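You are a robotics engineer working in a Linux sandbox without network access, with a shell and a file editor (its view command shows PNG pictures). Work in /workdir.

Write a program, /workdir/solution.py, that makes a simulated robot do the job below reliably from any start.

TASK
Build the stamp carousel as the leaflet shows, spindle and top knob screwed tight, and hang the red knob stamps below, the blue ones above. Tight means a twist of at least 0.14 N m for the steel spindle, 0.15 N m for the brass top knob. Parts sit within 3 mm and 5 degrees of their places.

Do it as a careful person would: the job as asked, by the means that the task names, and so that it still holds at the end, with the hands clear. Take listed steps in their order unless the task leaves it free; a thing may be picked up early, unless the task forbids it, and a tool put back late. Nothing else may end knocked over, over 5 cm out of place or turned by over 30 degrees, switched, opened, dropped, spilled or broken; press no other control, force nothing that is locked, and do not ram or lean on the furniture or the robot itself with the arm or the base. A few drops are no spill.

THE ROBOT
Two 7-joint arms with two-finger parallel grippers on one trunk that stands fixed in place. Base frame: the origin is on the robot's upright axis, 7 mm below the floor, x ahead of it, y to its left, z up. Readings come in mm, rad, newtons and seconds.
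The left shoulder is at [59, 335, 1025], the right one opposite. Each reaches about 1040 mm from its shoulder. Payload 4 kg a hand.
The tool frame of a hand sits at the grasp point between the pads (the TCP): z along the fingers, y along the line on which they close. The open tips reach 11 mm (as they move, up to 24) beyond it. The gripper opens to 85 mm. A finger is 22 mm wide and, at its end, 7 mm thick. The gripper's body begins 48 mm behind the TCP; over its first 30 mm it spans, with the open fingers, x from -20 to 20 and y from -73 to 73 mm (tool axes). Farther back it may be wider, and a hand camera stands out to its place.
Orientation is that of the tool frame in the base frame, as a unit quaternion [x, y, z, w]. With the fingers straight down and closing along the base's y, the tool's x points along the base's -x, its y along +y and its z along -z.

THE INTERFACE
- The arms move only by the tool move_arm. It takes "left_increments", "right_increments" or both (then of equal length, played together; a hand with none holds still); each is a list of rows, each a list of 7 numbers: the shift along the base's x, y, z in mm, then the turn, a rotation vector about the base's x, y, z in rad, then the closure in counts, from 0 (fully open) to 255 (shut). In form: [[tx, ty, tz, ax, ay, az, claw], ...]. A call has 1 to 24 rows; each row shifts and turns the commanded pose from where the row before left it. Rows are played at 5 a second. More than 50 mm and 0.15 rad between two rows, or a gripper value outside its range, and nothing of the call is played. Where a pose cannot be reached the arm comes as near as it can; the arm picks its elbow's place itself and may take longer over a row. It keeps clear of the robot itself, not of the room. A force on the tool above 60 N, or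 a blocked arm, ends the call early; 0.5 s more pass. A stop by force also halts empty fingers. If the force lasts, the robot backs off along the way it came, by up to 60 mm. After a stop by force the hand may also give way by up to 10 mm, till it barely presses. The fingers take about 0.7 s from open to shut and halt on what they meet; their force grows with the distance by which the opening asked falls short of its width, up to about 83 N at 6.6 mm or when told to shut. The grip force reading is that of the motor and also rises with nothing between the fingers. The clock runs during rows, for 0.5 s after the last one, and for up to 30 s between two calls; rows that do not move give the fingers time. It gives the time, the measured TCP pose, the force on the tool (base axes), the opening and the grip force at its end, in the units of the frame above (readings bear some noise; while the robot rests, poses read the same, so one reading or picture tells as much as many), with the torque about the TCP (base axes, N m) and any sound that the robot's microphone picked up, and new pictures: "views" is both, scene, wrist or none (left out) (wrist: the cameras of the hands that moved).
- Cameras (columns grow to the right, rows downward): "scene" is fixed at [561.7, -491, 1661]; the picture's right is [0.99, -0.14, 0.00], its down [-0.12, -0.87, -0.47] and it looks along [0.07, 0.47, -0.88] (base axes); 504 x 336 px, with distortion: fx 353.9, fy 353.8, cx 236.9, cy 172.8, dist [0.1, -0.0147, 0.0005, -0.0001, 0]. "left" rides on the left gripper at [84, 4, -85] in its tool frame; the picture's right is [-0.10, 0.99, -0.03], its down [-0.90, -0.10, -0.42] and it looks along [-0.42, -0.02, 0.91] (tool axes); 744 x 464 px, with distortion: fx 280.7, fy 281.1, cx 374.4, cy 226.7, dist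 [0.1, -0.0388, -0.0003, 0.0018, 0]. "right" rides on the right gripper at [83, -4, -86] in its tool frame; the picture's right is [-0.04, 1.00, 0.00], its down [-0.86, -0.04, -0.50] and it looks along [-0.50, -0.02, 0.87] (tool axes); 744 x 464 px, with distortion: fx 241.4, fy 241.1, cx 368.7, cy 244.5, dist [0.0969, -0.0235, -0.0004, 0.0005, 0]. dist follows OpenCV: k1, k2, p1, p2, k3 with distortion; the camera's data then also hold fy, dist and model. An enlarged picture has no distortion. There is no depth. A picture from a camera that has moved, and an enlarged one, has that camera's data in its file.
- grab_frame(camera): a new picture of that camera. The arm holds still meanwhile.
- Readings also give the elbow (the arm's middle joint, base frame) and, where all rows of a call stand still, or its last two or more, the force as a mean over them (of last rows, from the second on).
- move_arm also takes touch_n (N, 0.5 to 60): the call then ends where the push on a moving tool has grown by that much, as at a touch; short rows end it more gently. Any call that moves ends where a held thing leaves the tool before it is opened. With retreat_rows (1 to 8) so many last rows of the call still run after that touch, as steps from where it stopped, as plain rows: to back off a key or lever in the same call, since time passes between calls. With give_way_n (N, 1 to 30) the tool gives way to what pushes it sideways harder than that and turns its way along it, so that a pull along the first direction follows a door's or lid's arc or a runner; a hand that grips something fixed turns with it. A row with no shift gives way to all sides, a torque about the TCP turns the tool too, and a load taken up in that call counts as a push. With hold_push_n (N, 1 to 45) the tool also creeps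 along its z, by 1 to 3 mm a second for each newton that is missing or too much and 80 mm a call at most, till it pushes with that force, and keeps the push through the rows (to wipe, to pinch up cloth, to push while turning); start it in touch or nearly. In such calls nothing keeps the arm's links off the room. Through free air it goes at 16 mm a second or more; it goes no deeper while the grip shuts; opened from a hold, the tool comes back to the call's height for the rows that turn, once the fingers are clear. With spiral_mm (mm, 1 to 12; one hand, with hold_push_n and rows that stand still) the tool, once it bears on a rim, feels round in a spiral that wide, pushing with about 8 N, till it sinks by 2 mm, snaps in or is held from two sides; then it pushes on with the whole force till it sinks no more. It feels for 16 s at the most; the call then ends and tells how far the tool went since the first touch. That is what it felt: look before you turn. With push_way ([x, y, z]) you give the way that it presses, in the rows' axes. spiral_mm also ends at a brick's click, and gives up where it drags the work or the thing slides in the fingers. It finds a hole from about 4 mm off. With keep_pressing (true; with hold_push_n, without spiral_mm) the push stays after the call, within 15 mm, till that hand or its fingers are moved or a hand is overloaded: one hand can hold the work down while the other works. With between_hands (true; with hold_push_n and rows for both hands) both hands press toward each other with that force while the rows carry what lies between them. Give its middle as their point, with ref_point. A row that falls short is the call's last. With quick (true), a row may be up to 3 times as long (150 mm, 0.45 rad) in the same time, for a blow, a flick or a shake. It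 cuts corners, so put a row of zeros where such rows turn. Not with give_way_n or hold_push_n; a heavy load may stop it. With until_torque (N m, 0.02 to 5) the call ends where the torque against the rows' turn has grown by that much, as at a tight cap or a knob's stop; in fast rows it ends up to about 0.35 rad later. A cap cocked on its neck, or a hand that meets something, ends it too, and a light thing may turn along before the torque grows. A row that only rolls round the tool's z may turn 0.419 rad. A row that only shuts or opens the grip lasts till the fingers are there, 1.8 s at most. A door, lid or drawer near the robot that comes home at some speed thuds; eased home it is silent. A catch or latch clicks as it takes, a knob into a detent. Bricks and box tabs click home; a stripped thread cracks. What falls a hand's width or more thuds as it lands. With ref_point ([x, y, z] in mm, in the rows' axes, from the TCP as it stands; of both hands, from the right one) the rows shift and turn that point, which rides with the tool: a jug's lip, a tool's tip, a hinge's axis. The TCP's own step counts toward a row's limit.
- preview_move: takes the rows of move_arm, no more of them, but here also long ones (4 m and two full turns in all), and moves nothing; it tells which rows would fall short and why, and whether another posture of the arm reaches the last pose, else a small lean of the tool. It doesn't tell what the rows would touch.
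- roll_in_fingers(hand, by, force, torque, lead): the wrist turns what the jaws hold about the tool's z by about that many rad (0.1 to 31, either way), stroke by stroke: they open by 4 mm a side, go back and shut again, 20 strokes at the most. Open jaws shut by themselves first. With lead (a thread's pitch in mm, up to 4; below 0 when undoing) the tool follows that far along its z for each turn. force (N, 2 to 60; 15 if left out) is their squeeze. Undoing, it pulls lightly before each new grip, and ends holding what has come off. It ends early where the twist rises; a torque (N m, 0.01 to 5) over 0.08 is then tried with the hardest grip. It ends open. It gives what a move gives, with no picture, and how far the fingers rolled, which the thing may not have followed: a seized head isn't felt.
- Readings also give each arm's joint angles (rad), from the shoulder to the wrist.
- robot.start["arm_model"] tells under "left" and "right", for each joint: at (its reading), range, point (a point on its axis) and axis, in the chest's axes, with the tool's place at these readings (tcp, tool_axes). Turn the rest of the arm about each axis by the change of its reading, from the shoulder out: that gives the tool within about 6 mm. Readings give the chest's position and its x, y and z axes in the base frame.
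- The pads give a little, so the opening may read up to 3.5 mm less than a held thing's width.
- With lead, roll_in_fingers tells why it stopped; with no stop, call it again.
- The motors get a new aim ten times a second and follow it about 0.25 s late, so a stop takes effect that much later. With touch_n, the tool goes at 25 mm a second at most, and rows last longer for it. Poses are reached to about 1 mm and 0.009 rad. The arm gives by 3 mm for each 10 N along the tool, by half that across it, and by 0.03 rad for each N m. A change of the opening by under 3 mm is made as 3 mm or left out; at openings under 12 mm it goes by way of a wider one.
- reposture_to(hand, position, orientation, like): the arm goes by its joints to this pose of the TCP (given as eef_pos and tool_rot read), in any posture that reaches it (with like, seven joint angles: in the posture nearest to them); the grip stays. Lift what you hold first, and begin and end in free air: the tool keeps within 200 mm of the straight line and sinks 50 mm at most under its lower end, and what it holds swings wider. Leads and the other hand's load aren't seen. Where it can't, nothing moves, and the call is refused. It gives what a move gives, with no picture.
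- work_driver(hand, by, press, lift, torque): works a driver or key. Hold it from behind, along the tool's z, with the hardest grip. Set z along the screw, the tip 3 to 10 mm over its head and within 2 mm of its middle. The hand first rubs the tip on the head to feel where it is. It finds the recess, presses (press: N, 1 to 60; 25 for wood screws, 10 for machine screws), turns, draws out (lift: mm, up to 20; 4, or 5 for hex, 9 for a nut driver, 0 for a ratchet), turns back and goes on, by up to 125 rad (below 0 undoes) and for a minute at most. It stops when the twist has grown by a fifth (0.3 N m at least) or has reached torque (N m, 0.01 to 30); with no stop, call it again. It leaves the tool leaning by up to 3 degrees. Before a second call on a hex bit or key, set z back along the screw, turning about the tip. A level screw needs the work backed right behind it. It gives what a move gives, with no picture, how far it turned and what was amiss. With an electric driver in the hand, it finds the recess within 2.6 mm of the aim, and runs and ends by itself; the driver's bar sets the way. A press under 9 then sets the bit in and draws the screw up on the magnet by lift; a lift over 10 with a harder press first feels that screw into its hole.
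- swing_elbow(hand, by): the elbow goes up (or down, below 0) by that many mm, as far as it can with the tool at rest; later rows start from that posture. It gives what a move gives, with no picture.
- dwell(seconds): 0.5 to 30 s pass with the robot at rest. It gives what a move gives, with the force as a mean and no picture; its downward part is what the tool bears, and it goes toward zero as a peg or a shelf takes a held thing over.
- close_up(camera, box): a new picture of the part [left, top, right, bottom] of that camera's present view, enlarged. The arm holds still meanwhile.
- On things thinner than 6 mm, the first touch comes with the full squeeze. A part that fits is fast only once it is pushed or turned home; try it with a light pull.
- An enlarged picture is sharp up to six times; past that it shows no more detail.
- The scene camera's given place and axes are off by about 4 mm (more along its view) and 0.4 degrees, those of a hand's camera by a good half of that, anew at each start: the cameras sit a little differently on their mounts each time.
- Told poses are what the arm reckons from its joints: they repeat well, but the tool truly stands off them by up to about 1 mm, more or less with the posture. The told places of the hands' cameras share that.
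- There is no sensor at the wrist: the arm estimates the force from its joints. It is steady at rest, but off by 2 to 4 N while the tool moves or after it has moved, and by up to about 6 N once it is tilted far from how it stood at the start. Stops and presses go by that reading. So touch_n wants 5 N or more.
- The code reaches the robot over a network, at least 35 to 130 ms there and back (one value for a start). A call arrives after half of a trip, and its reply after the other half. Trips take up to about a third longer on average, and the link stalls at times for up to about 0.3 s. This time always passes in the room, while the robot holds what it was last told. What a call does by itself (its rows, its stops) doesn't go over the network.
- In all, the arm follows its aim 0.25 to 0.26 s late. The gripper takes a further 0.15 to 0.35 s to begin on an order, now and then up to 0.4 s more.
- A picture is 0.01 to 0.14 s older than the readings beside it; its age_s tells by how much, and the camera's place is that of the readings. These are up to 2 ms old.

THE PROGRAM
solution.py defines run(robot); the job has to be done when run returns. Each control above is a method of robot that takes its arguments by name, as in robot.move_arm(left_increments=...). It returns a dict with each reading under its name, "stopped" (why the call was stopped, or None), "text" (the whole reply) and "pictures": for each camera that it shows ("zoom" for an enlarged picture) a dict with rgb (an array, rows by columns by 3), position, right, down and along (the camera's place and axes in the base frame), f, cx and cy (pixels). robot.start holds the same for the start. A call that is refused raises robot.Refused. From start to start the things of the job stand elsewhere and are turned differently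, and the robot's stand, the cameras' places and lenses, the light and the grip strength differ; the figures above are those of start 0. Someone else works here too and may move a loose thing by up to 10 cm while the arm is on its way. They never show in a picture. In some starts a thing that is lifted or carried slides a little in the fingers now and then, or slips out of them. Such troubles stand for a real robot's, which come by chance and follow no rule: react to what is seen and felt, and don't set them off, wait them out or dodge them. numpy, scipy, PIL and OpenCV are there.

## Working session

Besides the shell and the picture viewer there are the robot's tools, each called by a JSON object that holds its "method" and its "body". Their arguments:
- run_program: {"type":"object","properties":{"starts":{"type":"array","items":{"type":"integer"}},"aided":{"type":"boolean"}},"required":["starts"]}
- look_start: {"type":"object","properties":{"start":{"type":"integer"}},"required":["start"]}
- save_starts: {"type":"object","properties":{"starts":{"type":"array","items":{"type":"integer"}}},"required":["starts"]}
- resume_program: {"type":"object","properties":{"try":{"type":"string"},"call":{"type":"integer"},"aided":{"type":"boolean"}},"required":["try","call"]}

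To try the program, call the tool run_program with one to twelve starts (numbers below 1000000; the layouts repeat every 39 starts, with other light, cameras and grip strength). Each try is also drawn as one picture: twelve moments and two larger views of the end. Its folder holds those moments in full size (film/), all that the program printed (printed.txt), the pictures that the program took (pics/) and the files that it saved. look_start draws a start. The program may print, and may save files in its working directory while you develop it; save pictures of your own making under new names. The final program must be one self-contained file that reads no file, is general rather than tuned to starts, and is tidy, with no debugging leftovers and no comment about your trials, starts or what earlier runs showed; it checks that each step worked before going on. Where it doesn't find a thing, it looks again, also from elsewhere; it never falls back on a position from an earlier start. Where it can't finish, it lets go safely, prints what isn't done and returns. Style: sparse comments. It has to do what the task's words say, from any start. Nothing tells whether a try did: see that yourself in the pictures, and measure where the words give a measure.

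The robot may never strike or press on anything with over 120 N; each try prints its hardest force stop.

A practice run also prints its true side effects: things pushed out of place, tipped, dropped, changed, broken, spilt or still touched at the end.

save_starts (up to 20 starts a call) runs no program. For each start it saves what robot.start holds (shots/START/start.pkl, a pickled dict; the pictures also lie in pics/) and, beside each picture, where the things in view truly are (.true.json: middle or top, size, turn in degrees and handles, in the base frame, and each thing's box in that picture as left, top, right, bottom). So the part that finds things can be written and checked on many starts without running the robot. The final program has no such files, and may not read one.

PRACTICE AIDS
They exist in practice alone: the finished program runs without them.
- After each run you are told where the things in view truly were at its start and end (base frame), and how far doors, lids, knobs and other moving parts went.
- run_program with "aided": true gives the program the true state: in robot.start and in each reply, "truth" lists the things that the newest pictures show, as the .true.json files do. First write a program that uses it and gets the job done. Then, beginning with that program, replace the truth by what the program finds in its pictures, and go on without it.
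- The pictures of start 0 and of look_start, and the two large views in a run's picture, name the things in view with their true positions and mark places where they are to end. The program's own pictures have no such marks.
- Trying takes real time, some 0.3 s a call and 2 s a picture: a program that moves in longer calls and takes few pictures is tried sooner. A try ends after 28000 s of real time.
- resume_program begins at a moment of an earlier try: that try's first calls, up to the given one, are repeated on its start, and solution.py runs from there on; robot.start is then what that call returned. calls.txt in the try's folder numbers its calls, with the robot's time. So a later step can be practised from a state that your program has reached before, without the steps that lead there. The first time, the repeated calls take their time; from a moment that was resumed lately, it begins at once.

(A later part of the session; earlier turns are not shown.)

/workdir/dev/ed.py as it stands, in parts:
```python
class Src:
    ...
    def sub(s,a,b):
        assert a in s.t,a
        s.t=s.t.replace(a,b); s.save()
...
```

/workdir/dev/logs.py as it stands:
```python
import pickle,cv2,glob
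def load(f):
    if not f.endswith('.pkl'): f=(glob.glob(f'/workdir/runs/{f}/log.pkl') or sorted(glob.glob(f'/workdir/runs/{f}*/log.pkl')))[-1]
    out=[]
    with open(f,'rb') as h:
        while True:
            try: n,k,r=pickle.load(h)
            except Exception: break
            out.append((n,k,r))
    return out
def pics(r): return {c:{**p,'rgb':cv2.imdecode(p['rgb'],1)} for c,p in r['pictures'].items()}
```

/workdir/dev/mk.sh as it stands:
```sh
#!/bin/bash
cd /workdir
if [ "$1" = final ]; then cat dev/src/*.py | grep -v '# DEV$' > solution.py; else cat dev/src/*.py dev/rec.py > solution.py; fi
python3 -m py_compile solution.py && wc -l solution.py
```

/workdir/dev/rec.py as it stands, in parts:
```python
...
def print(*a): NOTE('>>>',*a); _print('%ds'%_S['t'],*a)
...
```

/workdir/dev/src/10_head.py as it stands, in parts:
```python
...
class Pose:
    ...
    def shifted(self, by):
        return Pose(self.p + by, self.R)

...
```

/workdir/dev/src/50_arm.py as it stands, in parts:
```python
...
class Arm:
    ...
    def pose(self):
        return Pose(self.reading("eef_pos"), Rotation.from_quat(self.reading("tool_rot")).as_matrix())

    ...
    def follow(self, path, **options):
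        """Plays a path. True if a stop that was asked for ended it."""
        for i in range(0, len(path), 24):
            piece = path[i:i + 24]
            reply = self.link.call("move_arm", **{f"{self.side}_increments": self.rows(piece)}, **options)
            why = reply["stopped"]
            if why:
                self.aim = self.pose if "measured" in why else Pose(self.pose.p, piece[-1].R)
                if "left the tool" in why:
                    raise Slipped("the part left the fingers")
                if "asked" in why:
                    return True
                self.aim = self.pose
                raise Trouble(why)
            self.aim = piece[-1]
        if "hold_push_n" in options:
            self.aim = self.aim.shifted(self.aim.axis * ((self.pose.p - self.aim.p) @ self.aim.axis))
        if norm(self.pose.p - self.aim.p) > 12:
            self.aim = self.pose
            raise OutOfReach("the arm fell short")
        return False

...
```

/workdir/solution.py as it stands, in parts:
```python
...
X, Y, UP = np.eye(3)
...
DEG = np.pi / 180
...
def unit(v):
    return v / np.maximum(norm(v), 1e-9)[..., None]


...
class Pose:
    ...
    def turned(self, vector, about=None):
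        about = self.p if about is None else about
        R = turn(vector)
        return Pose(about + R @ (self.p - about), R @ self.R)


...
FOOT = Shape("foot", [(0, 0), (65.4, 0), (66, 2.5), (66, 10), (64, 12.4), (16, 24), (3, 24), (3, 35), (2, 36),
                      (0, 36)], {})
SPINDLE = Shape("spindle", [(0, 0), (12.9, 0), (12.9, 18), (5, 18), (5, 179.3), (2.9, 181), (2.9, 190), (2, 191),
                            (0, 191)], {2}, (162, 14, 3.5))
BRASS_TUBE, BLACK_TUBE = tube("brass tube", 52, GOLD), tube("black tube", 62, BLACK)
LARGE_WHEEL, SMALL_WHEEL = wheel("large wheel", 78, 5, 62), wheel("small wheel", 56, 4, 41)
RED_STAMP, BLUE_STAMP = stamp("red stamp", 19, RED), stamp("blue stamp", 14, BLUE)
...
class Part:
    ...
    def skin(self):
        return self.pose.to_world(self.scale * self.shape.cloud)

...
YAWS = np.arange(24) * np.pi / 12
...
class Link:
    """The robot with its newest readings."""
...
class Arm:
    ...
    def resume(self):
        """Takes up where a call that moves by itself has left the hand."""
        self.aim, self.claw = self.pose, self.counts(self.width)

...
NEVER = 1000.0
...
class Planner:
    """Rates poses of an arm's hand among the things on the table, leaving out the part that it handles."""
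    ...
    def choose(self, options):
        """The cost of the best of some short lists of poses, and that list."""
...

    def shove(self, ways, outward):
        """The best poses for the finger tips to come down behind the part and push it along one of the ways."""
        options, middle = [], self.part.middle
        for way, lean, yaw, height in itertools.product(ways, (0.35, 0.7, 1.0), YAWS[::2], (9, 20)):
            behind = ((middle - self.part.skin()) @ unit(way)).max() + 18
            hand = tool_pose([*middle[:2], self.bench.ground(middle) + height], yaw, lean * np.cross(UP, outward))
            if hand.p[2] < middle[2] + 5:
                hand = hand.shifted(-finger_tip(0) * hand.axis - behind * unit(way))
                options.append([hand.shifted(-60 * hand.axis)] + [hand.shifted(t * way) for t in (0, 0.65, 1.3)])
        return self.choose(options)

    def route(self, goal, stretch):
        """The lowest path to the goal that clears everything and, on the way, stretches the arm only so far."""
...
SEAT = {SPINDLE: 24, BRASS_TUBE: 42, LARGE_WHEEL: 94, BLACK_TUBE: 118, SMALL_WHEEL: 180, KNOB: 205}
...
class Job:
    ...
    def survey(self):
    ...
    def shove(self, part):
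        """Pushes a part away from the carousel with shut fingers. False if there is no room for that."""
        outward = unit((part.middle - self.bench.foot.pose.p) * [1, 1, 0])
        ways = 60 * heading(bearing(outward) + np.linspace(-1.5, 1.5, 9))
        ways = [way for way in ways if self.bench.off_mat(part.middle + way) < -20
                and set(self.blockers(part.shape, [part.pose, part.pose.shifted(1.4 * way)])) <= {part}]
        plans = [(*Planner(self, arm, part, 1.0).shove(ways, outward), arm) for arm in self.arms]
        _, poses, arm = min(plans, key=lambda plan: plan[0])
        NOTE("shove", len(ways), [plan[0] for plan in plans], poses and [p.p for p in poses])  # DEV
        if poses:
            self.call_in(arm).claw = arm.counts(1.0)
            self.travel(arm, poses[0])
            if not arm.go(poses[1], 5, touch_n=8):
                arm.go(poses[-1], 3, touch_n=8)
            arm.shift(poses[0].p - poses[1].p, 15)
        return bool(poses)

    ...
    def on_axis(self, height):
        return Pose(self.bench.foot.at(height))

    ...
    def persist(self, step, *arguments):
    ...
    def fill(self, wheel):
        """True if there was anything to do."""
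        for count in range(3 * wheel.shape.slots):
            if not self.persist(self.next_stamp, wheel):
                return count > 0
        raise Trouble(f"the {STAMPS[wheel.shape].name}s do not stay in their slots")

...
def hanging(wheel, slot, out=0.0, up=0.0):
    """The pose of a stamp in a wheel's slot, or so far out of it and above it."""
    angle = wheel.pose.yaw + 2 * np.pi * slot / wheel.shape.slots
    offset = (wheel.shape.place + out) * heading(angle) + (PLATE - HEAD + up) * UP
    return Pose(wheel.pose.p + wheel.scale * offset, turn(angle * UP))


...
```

```bash
cd /workdir && cat > /tmp/a.py <<'E'
import sys; sys.path.insert(0,'dev')
from logs import *
import numpy as np
L=load('028_start119')
for i in range(325,337):
    n,k,r=L[i]
    T=[(t['name'],t.get('centre'),) for t in r.get('truth',[]) if 'top knob' in t['name']]
    print(i,n,r.get('time_s'),r.get('left_eef_pos'),r.get('left_grip_width'),r.get('left_gripper_force'),r.get('left_ft_force'),(r.get('stopped') or '')[:200],T)
    if n=='move_arm': print('    ',np.round(list(k.values())[0],2).tolist()[:6])
E
python3 /tmp/a.py; sed -n 1,80p dev/src/15_shapes.py
```

```text
325 move_arm 697.5 [367.4, 200.1, 816.1] 40.8 0.1 [1.2, 0.8, 1.0]  [('brass top knob', [370.0, 199.0, 751.0])]
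     [[0.0, 0.0, 0.0, 0.0, 0.0, 0.0, 133.0], [-25.07, 22.69, -5.15, -0.0, -0.01, -0.05, 133.0], [-25.07, 22.69, -5.15, -0.0, -0.01, -0.05, 133.0], [-25.07, 22.69, -5.15, -0.0, -0.01, -0.05, 133.0], [-25.07, 22.69, -5.15, -0.0, -0.01, -0.05, 133.0], [-25.07, 22.69, -5.15, -0.0, -0.01, -0.05, 133.0]]
326 close_up None None None None None  [('brass top knob', [370.0, 199.0, 751.0])]
327 move_arm 700.2 [369.9, 198.7, 772.5] 40.8 0.0 [-1.1, 0.2, 0.2]  [('brass top knob', [370.0, 199.0, 751.0])]
     [[0.21, -0.14, -4.77, 0.0, -0.0, 0.0, 133.0], [0.21, -0.14, -4.77, 0.0, 0.0, 0.0, 133.0], [0.21, -0.14, -4.77, 0.0, 0.0, 0.0, 133.0], [0.21, -0.14, -4.77, 0.0, 0.0, 0.0, 133.0], [0.21, -0.14, -4.77, 0.0, 0.0, 0.0, 133.0], [0.21, -0.14, -4.77, 0.0, 0.0, 0.0, 133.0]]
328 move_arm 701.6 [370.0, 198.7, 772.6] 26.4 13.9 [-0.8, 0.2, 0.3]  [('brass top knob', [370.0, 199.0, 751.0])]
     [[0.0, 0.0, 0.0, 0.0, 0.0, 0.0, 185.0], [0.0, 0.0, 0.0, 0.0, 0.0, 0.0, 185.0]]
329 move_arm 703.4 [369.2, 199.2, 802.3] 22.8 0.2 [0.4, 1.3, -1.1] stopped in row 4 (left hand): the held thing left the tool; the commanded pose is now the measured one [('brass top knob', [300.0, 168.0, 642.0])]
     [[0.0, 0.0, 4.67, 0.0, -0.0, 0.0, 185.0], [0.0, 0.0, 4.67, 0.0, 0.0, 0.0, 185.0], [0.0, 0.0, 4.67, 0.0, 0.0, 0.0, 185.0], [0.0, 0.0, 16.0, -0.0, 0.0, -0.0, 185.0]]
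330 move_arm 704.8 [369.2, 199.2, 802.2] 36.8 0.0 [0.5, 1.3, -1.0]  [('brass top knob', [21.0, 228.0, 58.0])]
     [[0.0, 0.0, 0.0, 0.0, 0.0, 0.0, 145.0], [0.0, 0.0, 0.0, 0.0, 0.0, 0.0, 145.0]]
331 move_arm 706.1 [367.9, 200.2, 832.5] 36.8 0.1 [0.1, -0.2, -1.5]  [('brass top knob', [22.0, 229.0, 58.0])]
     [[-0.45, 0.33, 9.98, 0.0, -0.0, 0.0, 145.0], [-0.45, 0.33, 9.98, 0.0, 0.0, 0.0, 145.0], [-0.45, 0.33, 9.98, 0.0, 0.0, 0.0, 145.0], [0.0, 0.0, 0.0, -0.0, 0.0, -0.0, 145.0]]
332 preview_move None None None None None  [('brass top knob', [22.0, 229.0, 58.0])]
333 move_arm 711.0 [468.1, 434.9, 1047.0] 36.8 0.1 [1.1, -0.1, -0.9]  [('brass top knob', [22.0, 229.0, 58.0])]
     [[0.0, 0.0, 0.0, 0.0, -0.0, 0.0, 145.0], [5.92, 13.79, 12.62, -0.04, 0.0, 0.09, 145.0], [5.92, 13.79, 12.62, -0.04, 0.01, 0.09, 145.0], [5.92, 13.79, 12.62, -0.04, 0.01, 0.09, 145.0], [5.92, 13.79, 12.62, -0.04, 0.01, 0.09, 145.0], [5.92, 13.79, 12.62, -0.04, 0.02, 0.09, 145.0]]
334 move_arm 716.2 [491.4, 128.0, 1040.1] 85.2 0.1 [1.3, -0.6, -0.2]  [('brass top knob', [22.0, 229.0, 58.0])]
     [[1.06, -14.56, -0.33, 0.04, -0.06, -0.08, 0.0], [1.06, -14.56, -0.33, 0.04, -0.06, -0.08, 0.0], [1.06, -14.56, -0.33, 0.04, -0.05, -0.08, 0.0], [1.06, -14.56, -0.33, 0.04, -0.05, -0.08, 0.0], [1.06, -14.56, -0.33, 0.04, -0.05, -0.08, 0.0], [1.06, -14.56, -0.33, 0.04, -0.05, -0.09, 0.0]]
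335 grab_frame None None None None None  [('brass top knob', [22.0, 229.0, 58.0])]
336 move_arm 720.1 [570.6, 98.6, 1039.9] 14.8 0.0 [0.0, 0.1, 1.4]  [('brass top knob', [22.0, 229.0, 58.0])]
     [[5.71, -2.14, 0.0, -0.0, -0.02, 0.11, 212.0], [5.71, -2.14, 0.0, -0.0, -0.02, 0.11, 212.0], [5.71, -2.14, 0.0, -0.01, -0.02, 0.11, 212.0], [5.71, -2.14, 0.0, -0.01, -0.02, 0.11, 212.0], [5.71, -2.14, 0.0, -0.01, -0.02, 0.11, 212.0], [5.71, -2.14, 0.0, -0.01, -0.02, 0.11, 212.0]]
# ---------------------------------------------------------------- shapes

def stations(length, spacing):
    count = max(int(length / spacing), 1)
    return (np.arange(count) + 0.5) / count


class Shape:
    """A turned part at nominal size: its profile of (radius, height) from the bottom up.

    creases: the corners of the profile that show even away from the silhouette.
    grip: height of the band by which it is held, how far the finger tips reach below that, squeeze.
    """

    def __init__(self, name, profile, creases, grip=None, hue=None, slots=0, place=0.0):
        self.name, self.grip, self.hue, self.slots, self.place = name, grip, hue, slots, place
        self.profile = profile = np.array(profile, float)
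        self.radius, self.height = profile.max(0)
        self.span = np.hypot(self.radius, self.height / 2)
        steps = np.diff(profile, axis=0)
        normals = unit(steps)[:, ::-1] * [1, -1]
        self.flanks = np.array([[*(start + t * step), *normal]
                                for start, step, normal in zip(profile, steps, normals)
                                if normal[0] > 0.3 and start[0] < 30
                                for t in stations(norm(step), 2.5)])
        self.cores = np.array([[min(a[0], b[0]) - 0.4, a[1] + 0.05, b[1] - 0.05]
                               for a, b in zip(profile, profile[1:])
                               if b[1] > a[1] and not (slots and a[0] > 30)])
        self.cloud = np.vstack([r * heading(2 * np.pi * stations(r + 4, 1)) + z * UP
                                for start, step in zip(profile, steps)
                                for r, z in np.linspace(start + step, start, int(norm(step) / 7) + 1, endpoint=False)])
        edges = []
        for i, (r, z) in enumerate(profile[1:-1], 1):
            for out in heading(2 * np.pi * stations(np.clip(2 * np.pi * r, 30, 300), 2.5)):
                if not self.in_slot(r * out):
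                    faces = [a * out + b * UP for a, b in normals[i - 1:i + 1]]
                    edges.append([r * out + z * UP, np.cross(UP, out), *faces, UP * (i in creases)])
        self.rings, self.edges = np.array(edges), np.array(edges + list(self.slot_edges()))

    def slot_side(self):
        end = self.place - 5.6
        return np.array([(end, 0), (end, 6), (self.radius - 5.6, 6), (self.radius - 0.6, 9.1)])

    def slot_edges(self):
        side = self.slot_side()
        for k, flip in itertools.product(range(self.slots), (1, -1)):
            angle = 2 * np.pi * k / self.slots
            axes = np.array([heading(angle), flip * heading(angle + np.pi / 2)])
            for a, step in zip(side, np.diff(side, axis=0)):
                wall = unit(step)[::-1] * [1, -1] @ axes
                for t in stations(norm(step), 1.8):
                    yield [(a + t * step) @ axes + PLATE * UP, unit(step) @ axes, wall, UP, UP]
                    yield [(a + t * step) @ axes, unit(step) @ axes, wall, -UP, 0 * UP]

    def in_slot(self, points):
        if not self.slots:
            return False
        angle, r = wrap(bearing(points), 2 * np.pi / self.slots), norm(points[..., :2])
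        return abs(r * np.sin(angle)) < np.interp(r * np.cos(angle), *self.slot_side()[1:].T, left=0)

    def outline(self, eye, rough):
        """Points and tangents of the lines that show from the eye; if rough, without slots and creases."""
        points, tangents, below, above, crease = np.moveaxis(self.rings if rough else self.edges, 1, 0)
        first, second = dot(below, eye - points) > 0, dot(above, eye - points) > 0
        shown = (first != second) | (first & (crease[:, 2] > rough))
        points, tangents = [points[shown]], [tangents[shown]]
        r, z, out, up = self.flanks.T
        cosine = (r - up / out * (eye[2] - z)) / max(norm(eye[:2]), 1e-6)
        grazed = abs(cosine) < 1
        r, z, out, up = self.flanks[grazed].T[:, :, None]
        for side in (1, -1):
            way = heading(bearing(eye) + side * np.arccos(cosine[grazed]))
            points.append(r * way + z * UP)
            tangents.append(out * UP - up * way)
        return np.vstack(points), np.vstack(tangents)

    def hides(self, points, eye):
        ray = eye - points
        rise = np.where(abs(ray[:, 2:]) < 1e-6, 1e-6, ray[:, 2:])
        r, low, high = self.cores.T
```

View /workdir/runs/028_start119/s0326_pick.jpg

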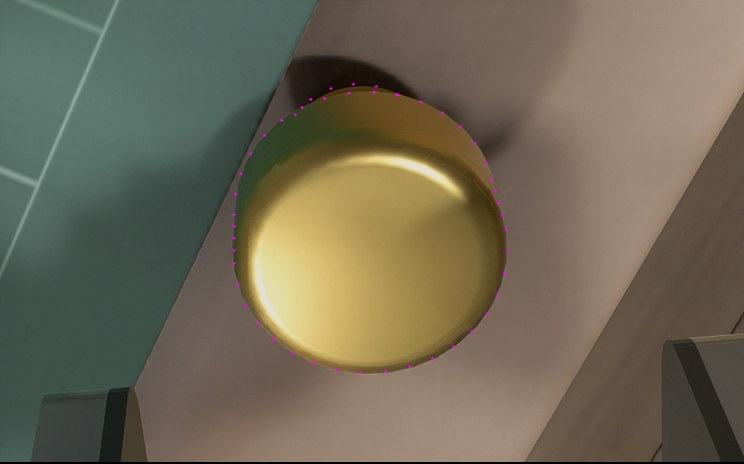

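```bash
cd /workdir && python3 - <<'E'
import sys; sys.path.insert(0,'dev')
from ed import Src
s=Src('50')
s.sub('''        if "hold_push_n" in options:
            self.aim = self.aim.shifted(self.aim.axis * ((self.pose.p - self.aim.p) @ self.aim.axis))
''','')
E
cat dev/ed.py; grep -n "hold_push" dev/src/*.py; cat dev/x_short.py; sed -n 80,235p dev/src/15_shapes.py
```

```text
class Src:
    def __init__(s,n):
        import glob; s.f=glob.glob(f'/workdir/dev/src/{n}*')[0]; s.t=open(s.f).read()
    def sub(s,a,b):
        assert a in s.t,a
        s.t=s.t.replace(a,b); s.save()
    def between(s,a,b,new):
        i=s.t.index(a); j=s.t.index(b,i+1) if b else len(s.t); s.t=s.t[:i]+new+s.t[j:]; s.save()
    def save(s): open(s.f,'w').write(s.t)
def _short(self):
    self.persist(self.survey); self.persist(self.mount, SPINDLE)
    did=[]; w=Job.wring_collar
    Job.wring_collar=lambda s:(did.append(1),w(s))[1]
    self.persist(self.tighten, SPINDLE)
    if not did: NOTE('EXTRA'); self.wring_collar()
Job.build=_short
Job.undone=lambda s:[]
        r, low, high = self.cores.T
        enter, leave = np.sort([(low - points[:, 2:]) / rise, (high - points[:, 2:]) / rise], 0).clip(0, 1)
        nearest = -dot(points[:, :2], ray[:, :2]) / (dot(ray[:, :2], ray[:, :2]) + 1e-9)
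        t = np.clip(nearest[:, None], enter, leave)
        passing = np.hypot(points[:, :1] + t * ray[:, :1], points[:, 1:2] + t * ray[:, 1:2])
        hidden = ((leave > enter) & (passing < r)).any(1)
        if self.slots:
            t = (PLATE - 0.1 - points[:, 2:]) / rise
            crossing = points + t * ray
            hidden |= (t[:, 0] > 0) & (norm(crossing[:, :2]) < self.radius - 0.3) & ~self.in_slot(crossing)
        return hidden


def tube(name, length, hue):
    return Shape(name, [(5.3, 0), (7.4, 0), (7.95, 0.5), (7.95, length - 0.5), (7.4, length), (5.3, length - 0.4),
                        (5.3, length - 4)], {}, (length - 7, 7, 3.5), hue)


def wheel(name, radius, slots, place):
    return Shape(name, [(5.3, 0), (radius, 0), (radius, PLATE), (12.9, PLATE), (12.9, 24), (5.3, 24), (5.3, 20)],
                 {2, 3, 4}, (18, 7, 5.0), PALE, slots, place)


def stamp(name, radius, hue):
    return Shape(name, [(0, 0), (radius - 2, 0), (radius - 1.6, 4.5), (radius, 5.1), (radius, 22.4),
                        (radius - 1.3, 23.3), (8.8, 23.3), (4.9, 29.7), (4.9, HEAD), (11.4, HEAD + 0.6),
                        (11.7, 57.3), (9.3, 61), (4, 63), (0, 63)], {6}, (53, 3, 3.5), hue)


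RED, GREEN, BLUE, GOLD, BLACK, PALE = range(8, 14)
PLATE, HEAD = 5.0, 46.0
FOOT = Shape("foot", [(0, 0), (65.4, 0), (66, 2.5), (66, 10), (64, 12.4), (16, 24), (3, 24), (3, 35), (2, 36),
                      (0, 36)], {})
SPINDLE = Shape("spindle", [(0, 0), (12.9, 0), (12.9, 18), (5, 18), (5, 179.3), (2.9, 181), (2.9, 190), (2, 191),
                            (0, 191)], {2}, (162, 14, 3.5))
BRASS_TUBE, BLACK_TUBE = tube("brass tube", 52, GOLD), tube("black tube", 62, BLACK)
LARGE_WHEEL, SMALL_WHEEL = wheel("large wheel", 78, 5, 62), wheel("small wheel", 56, 4, 41)
RED_STAMP, BLUE_STAMP = stamp("red stamp", 19, RED), stamp("blue stamp", 14, BLUE)
KNOB = Shape("knob", [(0, 0), (8.3, 0), (8.8, 11.5), (13.9, 14.3), (13.9, 24.3), (12.4, 26), (0, 26)], {},
             (19, 8, 3.5), GOLD)


class Part:
    def __init__(self, shape, pose, scale):
        self.shape, self.pose, self.scale = shape, pose, scale
        self.quality, self.evidence, self.inspected = 0.0, 0, False

    def at(self, height):
        return self.pose.p + self.scale * height * self.pose.axis

    @property
    def middle(self):
        return self.at(self.shape.height / 2)

    @property
    def top(self):
        return self.at(self.shape.height)

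    @property
    def width(self):
        """Across the band by which it is held."""
        height = self.shape.grip[0]
        return 2 * self.scale * max(r + 0.4 for r, low, high in self.shape.cores if low < height < high)

    def doubt(self):
        self.quality, self.inspected = 0.0, False

    def placed(self, pose):
        return Part(self.shape, pose, self.scale)

    def skin(self):
        return self.pose.to_world(self.scale * self.shape.cloud)

    def hides(self, points, eye):
        return self.shape.hides(self.pose.to_local(points) / self.scale, self.pose.to_local(eye) / self.scale)

    def outline(self, eye, rough=False):
        """Points of the outline seen from the eye, and the directions across it."""
        local = self.pose.to_local(eye) / self.scale
        points, tangents = self.shape.outline(local, rough)
        across = np.cross(unit(points - local), tangents)
        keep = (norm(across) > 0.15) & ~self.shape.hides(points, local)
        return self.pose.to_world(self.scale * points[keep]), unit(across[keep]) @ self.pose.R.T

    def seen(self, view, others):
        points, across = self.outline(view.pose.p)
        keep = view.shows(points)
        way = unit(self.middle - view.pose.p)
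        for other in others:
            aside = (isinstance(other, Part)
                     and norm(np.cross(other.middle - self.middle, way)) > self.shape.span + other.shape.span)
            if other is not self and other is not view.hand and not aside:
                keep &= ~other.hides(points, view.pose.p)
        return points[keep], across[keep]


def finger_tip(gap):
    return np.sqrt(57.15 ** 2 - (gap / 2 - 4.9) ** 2) - 32.6


class Hand:
    """A gripper as boxes that fill its half with y over 0, from the pad back."""

    def __init__(self, pose, gap, camera):
        h, tip = gap / 2, finger_tip(gap)
        x, y, z = camera.p - 11 * camera.axis
        boxes = [(-11, 11, h, h + 7.5, tip - 37.5, tip), (-8, 8, h, h + 14.5, tip - 39, tip - 6.5),
                 (-14, 14, h + 1, h + 22, tip - 60, tip - 37)]
        links = [(19.5, (h + 8, tip - 44.5), (13, -77)), (14, (h + 26, tip - 51), (56 + h / 6, -64 - h / 2))]
        for half, a, b in links:
            for ends in itertools.pairwise(np.linspace(a, b, 4)):
                boxes.append((-half, half, *np.ravel([np.min(ends, 0) - 6, np.max(ends, 0) + 6], "F")))
        boxes += [(-20, 20, 0, 30, -97, -50), (-20, 20, 0, 62, -97, -62), (-38, 38, 0, 38, -160, -97),
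                  (-47, 47, 0, 47, -340, -160), (-53, -30, 0, 16, -120, -83), (37, 75, 0, 12, -125, -112),
                  (x - 15, x + 15, 0, abs(y) + 13, z - 15, z + 15), (35, 75, 0, 46, -165, -135)]
        self.pose, self.boxes = pose, np.array(boxes, float).reshape(-1, 3, 2)
        corners = np.vstack([box(*sides) for sides in self.boxes])
        self.corners = np.stack([corners, corners * MIRROR], 1).reshape(-1, 16, 3)

    def hides(self, points, eye, count=None):
        low, high = np.moveaxis(self.boxes[:count] + [-0.8, 0.8], -1, 0)
        points, eye, hidden = self.pose.to_local(points), self.pose.to_local(eye), False
        for side in (1, MIRROR):
            ray = ((points - eye) * side + 1e-9)[..., None, :]
            a, b = (low - eye * side) / ray, (high - eye * side) / ray
            enter, leave = np.minimum(a, b).max(-1), np.maximum(a, b).min(-1)
            hidden = hidden | ((enter < leave) & (enter < 1) & (enter > 0)).any(-1)
        return hidden

    def distance(self, points, fingers):
        """From the nearest of some points in the tool frame; the fingers may come closer than the rest."""
        points = points[(abs(points[:, :2] - [20, 0]) < 115).all(1) & (points[:, 2] < 65)]
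        points[:, 1] = abs(points[:, 1])
        outside = np.maximum(self.boxes[..., 0] - points[:, None], points[:, None] - self.boxes[..., 1])
        nearest = norm(np.maximum(outside, 0)).min(0, initial=40.0)
        return min(fingers * nearest[:2].min(), nearest[2:].min())


class Pads:
    """The straight edges of a hand's open pads, by which its camera is placed."""

    def __init__(self, view):
        self.pose, self.gap = view.tool, view.gap

    def seen(self, view, others):
        h, tip = self.gap / 2, finger_tip(self.gap)
        lines = [((-11, h, tip - 7), (-11, h, tip - 33)), ((-5, h, tip), (4, h, tip)),
                 ((11, h + 7.5, tip - 7), (11, h + 7.5, tip - 30))]
        points = np.vstack([np.linspace(a, b, 16) * [1, side, 1] for a, b in lines for side in (1, -1)])
        tangents = np.repeat([UP, X, UP], 32, 0) @ self.pose.R.T
        points = self.pose.to_world(points)
        return points, unit(np.cross(points - view.pose.p, tangents))
```

```bash
cd /workdir && grep -n "Setback\|again\|move over\|inspect\|survey\|confirm large" runs/021_start119/notes.txt | cut -c1-170 | head -30; cat > /tmp/a.py <<'E'
import sys; sys.path.insert(0,'dev')
from logs import *
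import numpy as np
L=load('021_start119')
print(len(L))
for i in range(228,240):
    n,k,r=L[i]
    print(i,n,r.get('time_s'),r.get('left_eef_pos'),r.get('right_eef_pos'),(r.get('stopped') or '')[:100])
E
python3 /tmp/a.py; ls dev; cat dev/src/40_bench.py
```

```text
16:32 53s survey 0.952 [538.0 70.0 746.5] [518.9 64.0 747.1] ([0.7 1.0 -0.7] [2.5 -1.8 1.0]) ()
37:69 332s >>> Setback: the part left the fingers.
39:96 383s again [3.0 0.0 0.0] ()
56:137 457s   confirm large wheel [-0.7 -0.3 -0.6] 0.754
57:148 470s inspect red stamp 0.664 [364.4 -109.8 771.5] 14.4
61:156 489s >>> Setback: the part left the fingers.
64:184 538s again [0.0 0.0 0.0] ()
65:193 581s inspect red stamp 0.565 [460.6 -0.7 763.9] 91.0
119:292 718s move over red stamp 1001.1 0.639
120:292 718s move over blue stamp 0.2 0
125:306 740s move over red stamp 1001.1 0.639
126:306 740s move over blue stamp 0.2 0
131:320 759s move over red stamp 1001.1 0.639
132:320 759s move over blue stamp 0.201 0
137:334 778s move over red stamp 1001.1 0.639
138:334 778s move over blue stamp 0.201 0
143:348 797s move over red stamp 1001.1 0.639
144:348 797s move over blue stamp 0.201 0
149:362 815s move over red stamp 1001.1 0.639
150:362 815s move over blue stamp 0.201 0
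154:376 835s >>> Setback: no good grasp on the red stamp was found.
156:376 835s move over red stamp 1001.1 0.639
157:376 835s move over blue stamp 1.1 0
162:390 854s move over red stamp 1001.1 0.639
163:390 854s move over blue stamp 1.1 0
168:404 872s move over red stamp 1001.1 0.639
169:404 872s move over blue stamp 1.1 0
174:418 892s move over red stamp 1001.1 0.639
175:418 892s move over blue stamp 1.1 0
180:432 910s move over red stamp 1001.1 0.639
1053
228 close_up None None None 
229 move_arm 637.5 [576.7, 144.5, 871.5] [468.8, -370.3, 1048.2] 
230 move_arm 639.0 [565.4, 129.5, 871.8] [468.8, -370.3, 1048.2] 
231 close_up None None None 
232 close_up None None None 
233 move_arm 641.2 [565.7, 128.5, 871.4] [468.8, -370.3, 1048.2] 
234 move_arm 644.0 [552.1, 110.5, 871.1] [468.8, -370.2, 1048.2] 
235 close_up None None None 
236 close_up None None None 
237 move_arm 646.3 [551.6, 110.5, 867.8] [468.8, -370.3, 1048.2] 
238 move_arm 647.7 [551.6, 110.5, 867.9] [468.8, -370.3, 1048.2] 
239 move_arm 649.1 [550.8, 110.9, 902.9] [468.8, -370.3, 1048.2] 
base0.py
ed.py
logs.py
mk.sh
mont.py
off.py
rec.py
rect.py
score.py
src
src_bak14
src_bak20
src_v12
t_foot.py
t_joints.py
t_leaf.py
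t_mem.py
t_plan.py
t_profile.py
t_reach.py
t_roll.py
t_route.py
t_slip.py
t_survey.py
t_tight.py
t_tilt.py
t_twist.py
tile.py
truth.py
x_close.py
x_short.py
x_show.py
x_survey.py
x_twist.py
# ---------------------------------------------------------------- what lies on the table

KIT = {LARGE_WHEEL: 1, SMALL_WHEEL: 1, RED_STAMP: 5, BLUE_STAMP: 4, SPINDLE: 1, KNOB: 1,
       BLACK_TUBE: 1, BRASS_TUBE: 1}
MAT = 7.7


def square(half, step):
    line = np.arange(-half, half + step / 2, step)
    return box(line, line, [0])


def ground_plan(views, layer, points):
    """A hue's map on the points, one row for each view, NaN where that view does not show them."""
    rows = []
    for view in views:
        maps, shrink = view.cues
        pixels = np.clip(view.project(points) * shrink, 0, np.subtract(maps.shape[:0:-1], 1)).round().astype(int)
        shown = np.hstack([view.shows(some) for some in np.array_split(points, 8)])
        rows.append(np.where(shown, maps[layer, pixels[:, 1], pixels[:, 0]] / 255, np.nan))
    return np.ma.masked_invalid(rows)


def leaning(shape):
    return np.arctan(MAT / 1.4 / shape.radius) * heading(np.arange(8) * np.pi / 4)


def fallen(shape):
    """The attitudes in which a part that has fallen comes to rest, as turn vectors."""
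    if shape.slots:
        on_hub_and_rim = np.pi - np.arctan(19 / (shape.radius - 13))
        return np.vstack([np.pi * X, on_hub_and_rim * heading(np.arange(12) * np.pi / 6)])
    lying = (72 if shape is KNOB else 90) * DEG * heading(np.arange(24) * np.pi / 12)
    return np.vstack([lying, np.pi * X]) if shape is KNOB else lying


class Bench:
    """The mat and the parts, as last seen."""

    def __init__(self):
        self.parts, self.scale = [], 0.96

    def find_mat(self, views, level=None):
        area = box(np.arange(120, 960, 4), np.arange(-640, 640, 4), [0])
        if level is None:
            level = min(range(700, 800, 4), key=lambda z: ground_plan(views, GREEN, area[::23] + z * UP).var(0).sum())
        green = ground_plan(views, GREEN, area + level * UP).mean(0).filled(0).reshape(-1, 320)
        self.bare = area[cv2.erode(green, np.ones((11, 11))).ravel() > 0.6][::29] + level * UP
        green = cv2.morphologyEx(np.uint8(green > 0.6), cv2.MORPH_OPEN, np.ones((5, 5)))
        count, labels, stats, _ = cv2.connectedComponentsWithStats(green)
        if count < 2 or stats[1:, -1].max() < 4000:
            raise Trouble("the mat was not found")
        cells = area[labels.ravel() == 1 + stats[1:, -1].argmax(), :2]
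        middle, size, angle = cv2.minAreaRect(cells.astype(np.float32))
        yaw = wrap((angle + 90 * (size[0] > size[1])) * DEG, np.pi)
        self.mat, self.half = Pose([*middle, level], turn(yaw * UP)), np.sort(size) / 2

    def off_mat(self, points):
        return (abs(self.mat.to_local(points)[..., :2]) - self.half).max(-1)

    def ground(self, points):
        return self.mat.p[2] - MAT * self.scale * np.clip(0.5 + self.off_mat(points) / 10, 0, 1)

    def resting(self, shape, spot, attitude):
        part = Part(shape, Pose(spot, turn(attitude)), self.scale)
        low = part.skin()[:, 2].min()
        return part.placed(part.pose.shifted([*(spot - part.middle)[:2], self.ground(spot) - low]))

    def room(self, spots):
        """The distance from spots on the table to the nearest known part."""
        room = np.full(len(spots), 1000.0)
        for part in self.parts:
            for height in stations(part.shape.height, 20) * part.shape.height:
                room = np.minimum(room, norm((spots - part.at(height))[:, :2]) - part.shape.radius * part.scale)
        return room

    def cloud(self, without):
        return np.vstack([part.skin() for part in self.parts if part is not without])

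    def depth(self, part):
        """How far behind the mat's middle the leaflet may begin: behind the mat, and behind this part."""
        return max(self.half[0] + 40, self.mat.to_local(part.skin())[:, 0].max() + 12 if part else 0)

    def headroom(self, points, depth):
        """How far the points are above the table and before the leaning leaflet."""
        x, _, z = self.mat.to_local(points).T
        before = (depth - x) * np.sin(60 * DEG) + z * np.cos(60 * DEG)
        return np.minimum(points[:, 2] - self.ground(points), np.where(z > 30, before, np.inf))

    def best_near(self, shape, views, spot, attitude, half):
        part = self.resting(shape, spot, attitude)
        shifts = square(half, 2.5)
        shifts[:, 2] = self.ground(spot + shifts) - self.ground(spot)
        scores = likeness(part, views, shifts) * (self.room(spot + shifts) > 4)
        return scores.max(), part.placed(part.pose.shifted(shifts[scores.argmax()]))

    def examine(self, part, views):
        """Fits a part and rates it."""
        settle(part, views, spread(2, [0.05, 0.05, 0]), self.parts, 4)
        if part.shape.slots:
            find_slots(part, views, self.parts)
        settle(part, views, spread(1.5, 0.03), self.parts)
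        return rating(part, views) - 0.01 * part.pose.tilt, part

    def identify(self, part, views, thorough=False):
        """The best reading of what stands about where the part is."""
        readings = [self.examine(part, views)]
        if thorough or readings[0][0] < SURE or readings[0][1].pose.tilt > 4 * DEG:
            ways = [*fallen(part.shape)]
            if abs(self.off_mat(part.middle)) < part.shape.radius + 15 and part.shape.radius > 15:
                ways += [*leaning(part.shape)]
            guesses = best_first(self.best_near(part.shape, views, part.middle, way, 20) for way in ways)
            readings += [self.examine(guess, views) for _, guess in guesses[:3]]
        return best_first(readings)[0]

    def search(self, shape, views, count, spots, ways):
        """Adds up to so many parts of a shape that stand on the tiles round the spots."""
        guesses = best_first(self.best_near(shape, views, spot, way, 25) for spot in spots for way in ways)
        tried, readings, found = [], [], []
        for score, guess in guesses:
            if score < 0.25 or len(tried) > count + 3 or sum(rated > SURE for rated, _ in readings) >= count:
                break
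            if all(norm(guess.middle - spot) > 20 for spot in tried + [part.middle for _, part in readings]):
                tried.append(guess.middle)
                readings.append(self.identify(guess, views))
                TRACE(shape.name, score, *readings[-1])  # DEV
        for rated, part in best_first(readings):
            if rated > LIKELY and len(found) < count and self.room(part.middle[None])[0] > 4:
                found.append(part)
                self.parts.append(part)
        return found

    def missing(self, shape):
        return KIT[shape] - sum(part.shape is shape for part in self.parts)

    def tiles(self, margin):
        xs, ys = (np.arange(-half, half + 25, 50) for half in self.half + margin)
        return self.mat.to_world(box(xs, ys, [0]))

    def find_foot(self, views):
        guesses = best_first(self.best_near(FOOT, views, spot, 0 * UP, 25) for spot in self.tiles(-50))[:6]
        for _, foot in guesses:
            fit([(foot, view) for view in views], {foot: spread(3, 0), SIZE: np.array([[0.03]])}, (8, 5, 3, 2),
                jump=foot)
        foot = max((foot for _, foot in guesses), key=lambda foot: foot.quality)
        if foot.quality < 0.4:
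            raise Trouble("the foot was not found")
        self.foot, self.scale, self.parts = foot, foot.scale, [foot]
        self.find_mat(views, foot.pose.p[2])

    def take_stock(self, views, shapes=KIT, upright=True):
        for shape in filter(self.missing, shapes):
            self.search(shape, views, self.missing(shape), self.tiles(100), [0 * UP] if upright else fallen(shape)[::2])

    def calibrate(self, views, pad_views):
        """Fits parts, size and camera mounts together."""
        slack = {SIZE: np.array([[0.02]]), **{part: spread(3, 0.03) for part in self.parts}}
        for view in views:
            slack.update({view: spread(0.4, 0.0007), view.arm: spread(1, 0.005)})
        pairs = [(Pads(view), view) for view in pad_views] + list(itertools.product(self.parts, views))
        fit(pairs, slack, (4, 3, 2, 1.5), self.parts)
        self.scale = self.foot.scale
        standing = [part for part in self.parts if self.off_mat(part.middle) < -8 and part.pose.tilt < 3 * DEG]
        self.mat.p[2] = np.median([part.pose.p[2] for part in standing])


def best_first(rated):
    return sorted(rated, key=lambda pair: -pair[0])
```

```bash
cd /workdir && dev/mk.sh && cat > dev/mk_shove.py <<'E'
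import sys,os,pickle,base64,zlib; sys.path.insert(0,'/workdir/dev'); sys.path.insert(0,'/workdir')
os.chdir('/tmp')
from logs import *
import numpy as np, solution as S
L=load('021_start119')
class Fake:
    class Refused(Exception): pass
    def __init__(s): s.i=0; s.start={**L[0][2],'pictures':pics(L[0][2])}
    def __getattr__(s,n):
        def f(**k):
            s.i+=1; assert L[s.i][0]==n,(s.i,n,L[s.i][0]); return {**L[s.i][2],'pictures':pics(L[s.i][2])}
        return f
f=Fake(); j=S.Job(f); j.survey(); b=j.bench
print(f.i,b.scale,b.foot.pose.p)
st=dict(L[0][2]); st['pictures']={c:{**p,'rgb':np.zeros((464,744,3),np.uint8)} for c,p in st['pictures'].items()}
D=dict(start=st,scale=b.scale,mat=(b.mat.p,b.mat.R),half=b.half,bare=b.bare,foot=b.foot.pose.p,mounts=[a.mount for a in j.arms])
open('/workdir/solution.py','a').write('''
import base64,zlib
_D=_pk.loads(zlib.decompress(base64.b64decode(%r)))
_li=Link.__init__
def _l(s,robot):
    _li(s,robot); s.now={**_D['start'],**s.now,'pictures':_D['start']['pictures']}; s.real=dict(s.now); s.now=dict(_D['start'])
Link.__init__=_l
def _b(s):
    s.link.now=s.link.real
    b=s.bench; b.scale,b.mat,b.half,b.bare=_D['scale'],Pose(*_D['mat']),_D['half'],_D['bare']
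    b.foot=Part(FOOT,Pose(_D['foot']),b.scale); b.parts=[b.foot]
    for a,m in zip(s.arms,_D['mounts']): a.mount=m; a.resume()
    for k in (SPINDLE,BRASS_TUBE,LARGE_WHEEL):
        s.built[k]=Part(k,s.on_axis(SEAT[k]).turned(%f*DEG*UP),b.scale); b.parts.append(s.built[k])
    for i in range(5):
        w=s.built[LARGE_WHEEL]; s.hung[w,i]=Part(RED_STAMP,hanging(w,i),b.scale); s.short[w,i]=0; b.parts.append(s.hung[w,i])
    s.persist(s.look_again)
    s.fill(s.built[LARGE_WHEEL])
Job.build=_b
'''%(base64.b64encode(zlib.compress(pickle.dumps(D))).decode(), float(sys.argv[1])))
E
sed -n 105,120p runs/021_start119/notes.txt | cut -c1-150; sed -n 288,294p runs/021_start119/calls.txt
```

```text
1917 solution.py
272 694s pick red stamp right 0 [358.9 -109.3 792.2] [-0.3 1.2 0.3] 0.831
279 704s   watch [0.1 -0.4 -0.1] [1.3 -1.5 -1.6] (0.55 0.63 0.11 0.75) (126.8)
279 704s   sight 0.675 [0.4 -0.4 -0.0] 0.109
283 708s   watch [-0.1 0.0 -0.1] [1.3 -1.7 -1.8] (0.6 0.66 0.09 0.71) (126.8)
283 708s   sight 0.646 [-0.3 -0.2 -0.2] 0.6
287 713s   watch [-0.1 0.3 -0.0] [1.3 -1.6 -1.6] (0.65 0.6 0.11 0.71) (126.5)
287 713s   sight 0.593 [0.7 0.4 -0.1] 0.0796
287 713s   slid 1 1.1 [-2.5 -1.0 -1.4]
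292 718s   watch [-0.2 0.1 0.0] [1.3 -1.4 -1.6] (0.66 0.61 0.13 0.74) (126.6)
292 718s     hung 1 [-0.4 0.4 29.7] 0.123 0.753 110 0.538
292 718s     hung 2 [0.1 0.1 29.9] 0.0154 0.737 44 0.00607
292 718s     hung 3 [-0.2 0.3 29.7] 0.189 0.826 114 0.557
292 718s     hung 4 [-0.2 0.2 29.6] 0.315 0.789 161 0.589
292 718s fetch red stamp 1000.0 0.184 8.2
292 718s move over red stamp 1001.1 0.639
292 718s move over blue stamp 0.2 0
288 716.1 s move_arm
289 717.5 s move_arm
290 718.9 s move_arm
291 719.0 s close_up
292 719.1 s close_up
293 721.8 s preview_move
294 724.0 s move_arm
```

```bash
cd /workdir && dev/mk.sh && python3 dev/mk_shove.py 126.6 && python3 -m py_compile solution.py && echo ok
```

```text
1917 solution.py
32 0.9523572206751354 [518.91843047  64.00234785 747.08711778]
ok
```

{"method": "resume_program", "body": {"try": "021_start119", "call": 290, "aided": true}}

```text
start 119: the program ran to its end; ended at 1167 s after 220 calls; force stops 0; side effects: none; picture: runs/029_start119/film.png
truly, at the start (base frame, mm): iron carousel foot middle [518.0, 64.0, 763.0], turned -101.0 degrees; brass spacer tube middle [431.0, 154.0, 771.0], turned 65.0 degrees; large slotted wheel middle [597.0, 294.0, 758.0], turned 35.0 degrees; red knob stamp middle [544.0, -342.0, 769.0], turned -79.0 degrees; red knob stamp middle [458.0, -244.0, 776.0], turned 19.0 degrees; red knob stamp middle [363.0, -109.0, 772.0], turned 60.0 degrees; red knob stamp middle [620.0, 9.0, 776.0], turned -156.0 degrees; red knob stamp middle [399.0, 72.0, 776.0], turned 29.0 degrees; black spacer tube middle [696.0, 39.0, 768.0], turned 85.0 degrees; small slotted wheel middle [416.0, 331.0, 758.0], turned 121.0 degrees; blue knob stamp middle [648.0, -160.0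, 776.0], turned -104.0 degrees; blue knob stamp middle [532.0, 165.0, 776.0], turned -4.0 degrees; blue knob stamp middle [397.0, -293.0, 769.0], turned 85.0 degrees; blue knob stamp middle [360.0, -31.0, 769.0], turned 36.0 degrees; steel spindle middle [655.0, 164.0, 837.0], turned 104.0 degrees; brass top knob middle [370.0, 199.0, 751.0], turned 112.0 degrees
truly, at the end (base frame, mm): iron carousel foot middle [519.0, 64.0, 763.0], turned -104.0 degrees; brass spacer tube middle [518.0, 64.0, 811.0], turned -141.0 degrees; large slotted wheel middle [519.0, 64.0, 847.0], turned 127.0 degrees; red knob stamp middle [484.0, 112.0, 826.0], turned -21.0 degrees; red knob stamp middle [519.0, 6.0, 826.0], turned 34.0 degrees; red knob stamp middle [464.0, 46.0, 826.0], turned 3.0 degrees; red knob stamp middle [575.0, 47.0, 826.0], turned -159.0 degrees; red knob stamp middle [553.0, 112.0, 826.0], turned 68.0 degrees; black spacer tube middle [696.0, 39.0, 768.0], turned 85.0 degrees; small slotted wheel middle [416.0, 331.0, 758.0], turned 121.0 degrees; blue knob stamp middle [648.0, -160.0, 776.0], turned -104.0 degrees; blue knob stamp middle [532.0, 165.0, 776.0], turned -4.0 degrees; blue knob stamp middle [397.0, -293.0, 769.0], turned 85.0 degrees; blue knob stamp middle [360.0, -31.0, 769.0], turned 36.0 degrees; steel spindle middle [519.0, 64.0, 860.0], turned 124.0 degrees; brass top knob middle [370.0, 199.0, 751.0], turned 112.0 degrees
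1166s Not done: the black tube is not on; the small wheel is not on; the knob is not on; the spindle is not tight; 4 of the blue stamps are not in place.
```

```bash
cd /workdir && grep -v "cand\|hung" runs/029_start119/notes.txt | cut -c1-260 | head -70
```

```text
28 767s   watch [-0.4 0.6 0.6] [1.0 -2.5 -1.6] (0.39 0.66 0.17 0.75) (126.7)
28 767s again [0.0 0.0 0.0] ()
37 808s inspect red stamp 0.579 [460.6 -0.4 764.5] 90.5
37 808s fetch red stamp 1000.0 0.22 8.2
37 808s move over red stamp 1001.1 0.629
37 808s shove 6 (0.106 3.4) ([391.0 -5.7 831.0] [417.2 22.8 785.1] [444.0 -5.6 785.1] [470.7 -33.9 785.1])
85 911s   watch [0.1 0.6 -0.1] [1.5 -2.0 -1.7] (0.46 0.67 0.19 0.74) (126.6)
85 911s again [0.0 0.0 0.0] ()
94 952s inspect red stamp 0.598 [516.8 -31.4 762.8] 88.3
94 952s fetch red stamp 1000.0 0.163 8.2
94 952s move over red stamp 1001.0 0.592
94 952s shove 9 (1.2 0.661) ([562.4 -81.2 812.1] [563.7 -30.7 779.7] [528.1 -46.6 779.7] [492.5 -62.5 779.7])
118 998s inspect red stamp 0.545 [470.5 -20.1 761.4] 101.0
118 998s fetch red stamp 1000.0 0.163 8.2
118 998s move over red stamp 1001.4 0.813
118 998s shove 9 (0.0364 4.0) ([416.3 -17.9 834.8] [426.7 -0.1 778.4] [458.9 -22.2 778.4] [491.0 -44.3 778.4])
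148 1060s inspect red stamp 0.611 [525.1 -57.2 763.1] 101.0
148 1060s fetch red stamp 1000.0 0.163 8.2
148 1060s move over red stamp 12.5 2.3
151 1066s pick red stamp right 2.3 [516.4 -39.1 759.2] [-0.9 0.5 -0.0] 0.708
157 1073s put down red stamp [487.0 -174.0 764.6] 0.659
159 1078s      ! move_arm stopped in row 11 (right hand): the force on the tool changed by as mu
171 1093s inspect red stamp 0.644 [471.9 -149.3 765.7] 90.1
171 1093s fetch red stamp 1000.0 0.163 8.2
171 1093s move over red stamp 1.4 0.772
174 1099s pick red stamp right 0.772 [462.1 -131.4 765.7] [-1.2 1.9 -0.5] 0.658
180 1109s put down red stamp [508.0 -140.0 746.5] 0.814
182 1114s      ! move_arm stopped in row 11 (right hand): the force on the tool changed by as mu
194 1127s inspect red stamp 0.726 [508.6 -139.6 776.9] 0.254
194 1127s fetch red stamp 3.51e-05 0.163 1.1
197 1132s pick red stamp right 0 [508.5 -139.6 797.4] [-0.0 0.8 0.0] 0.848
204 1142s   watch [-0.4 -3.0 -1.0] [0.4 -0.3 -0.7] (0.56 0.5 0.14 0.72) (126.4)
204 1142s   sight 0.775 [0.2 0.2 -0.3] 0.31
208 1146s   watch [0.1 0.2 -0.2] [1.6 -1.6 -2.9] (0.57 0.43 0.15 0.76) (126.6)
208 1146s   sight 0.797 [0.1 0.0 0.3] 0.107
212 1152s   watch [0.1 -0.2 -0.1] [1.4 -1.4 -2.4] (0.58 0.34 0.13 0.75) (126.5)
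212 1152s   sight 0.735 [0.2 -0.1 0.2] 0.444
212 1152s   slid 0 0.668 [-1.6 1.0 -2.2]
217 1157s   watch [-0.1 0.5 -0.1] [1.3 -1.5 -2.2] (0.57 0.46 0.1 0.77) (126.6)
220 1166s >>> Not done: the black tube is not on; the small wheel is not on; the knob is not on; the spindle is not tight; 4 of the blue stamps are not in place.
```

```bash
cd /workdir && python3 - <<'E'
import sys; sys.path.insert(0,'dev')
from ed import Src
s=Src('60')
s.sub('''    def shove(self, ways, outward):
        """The best poses for the finger tips to come down behind the part and push it along one of the ways."""
        options, middle = [], self.part.middle
        for way, lean, yaw, height in itertools.product(ways, (0.35, 0.7, 1.0), YAWS[::2], (9, 20)):
            behind = ((middle - self.part.skin()) @ unit(way)).max() + 18
''','''    def shove(self, way, outward):
        """The best poses for the finger tips to come down behind the part and push it; the more outward the better."""
        options, middle = [], self.part.middle
        behind = ((middle - self.part.skin()) @ unit(way)).max() + 18
        for lean, yaw, height in itertools.product((0.35, 0.7, 1.0), YAWS[::2], (9, 20)):
''')
s.sub('''(0, 0.65, 1.3)])
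        return self.choose(options)
''','''(0, 0.65, 1.3)])
        cost, poses = self.choose(options)
        return cost - 8 * unit(way) @ outward, poses
''')
s=Src('70')
s.sub('''        plans = [(*Planner(self, arm, part, 1.0).shove(ways, outward), arm) for arm in self.arms]
        _, poses, arm = min(plans, key=lambda plan: plan[0])
''','''        plans = [(*Planner(self, arm, part, 1.0).shove(way, outward), arm) for arm in self.arms for way in ways]
        _, poses, arm = min(plans, key=lambda plan: plan[0], default=(NEVER, None, None))
''')
E
dev/mk.sh && python3 dev/mk_shove.py 126.6 && python3 -m py_compile solution.py && echo ok
```

```text
1918 solution.py
32 0.9523572206751354 [518.91843047  64.00234785 747.08711778]
ok
```

{"method": "resume_program", "body": {"try": "021_start119", "call": 290, "aided": true}}

```text
start 119: the program ran to its end; ended at 963 s after 120 calls; force stops 0; side effects: none; picture: runs/030_start119/film.png
truly, at the start (base frame, mm): iron carousel foot middle [518.0, 64.0, 763.0], turned -101.0 degrees; brass spacer tube middle [431.0, 154.0, 771.0], turned 65.0 degrees; large slotted wheel middle [597.0, 294.0, 758.0], turned 35.0 degrees; red knob stamp middle [544.0, -342.0, 769.0], turned -79.0 degrees; red knob stamp middle [458.0, -244.0, 776.0], turned 19.0 degrees; red knob stamp middle [363.0, -109.0, 772.0], turned 60.0 degrees; red knob stamp middle [620.0, 9.0, 776.0], turned -156.0 degrees; red knob stamp middle [399.0, 72.0, 776.0], turned 29.0 degrees; black spacer tube middle [696.0, 39.0, 768.0], turned 85.0 degrees; small slotted wheel middle [416.0, 331.0, 758.0], turned 121.0 degrees; blue knob stamp middle [648.0, -160.0, 776.0], turned -104.0 degrees; blue knob stamp middle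 [532.0, 165.0, 776.0], turned -4.0 degrees; blue knob stamp middle [397.0, -293.0, 769.0], turned 85.0 degrees; blue knob stamp middle [360.0, -31.0, 769.0], turned 36.0 degrees; steel spindle middle [655.0, 164.0, 837.0], turned 104.0 degrees; brass top knob middle [370.0, 199.0, 751.0], turned 112.0 degrees
truly, at the end (base frame, mm): iron carousel foot middle [519.0, 64.0, 763.0], turned -104.0 degrees; brass spacer tube middle [518.0, 64.0, 811.0], turned -141.0 degrees; large slotted wheel middle [519.0, 64.0, 847.0], turned 127.0 degrees; red knob stamp middle [484.0, 112.0, 826.0], turned -87.0 degrees; red knob stamp middle [519.0, 6.0, 826.0], turned 34.0 degrees; red knob stamp middle [464.0, 46.0, 826.0], turned 3.0 degrees; red knob stamp middle [575.0, 47.0, 826.0], turned -159.0 degrees; red knob stamp middle [553.0, 112.0, 826.0], turned 68.0 degrees; black spacer tube middle [696.0, 39.0, 768.0], turned 85.0 degrees; small slotted wheel middle [416.0, 331.0, 758.0], turned 121.0 degrees; blue knob stamp middle [648.0, -160.0, 776.0], turned -104.0 degrees; blue knob stamp middle [532.0, 165.0, 776.0], turned -4.0 degrees; blue knob stamp middle [397.0, -293.0, 769.0], turned 85.0 degrees; blue knob stamp middle [360.0, -31.0, 769.0], turned 36.0 degrees; steel spindle middle [519.0, 64.0, 860.0], turned 124.0 degrees; brass top knob middle [370.0, 199.0, 751.0], turned 112.0 degrees
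962s Not done: the black tube is not on; the small wheel is not on; the knob is not on; the spindle is not tight; 4 of the blue stamps are not in place.
```

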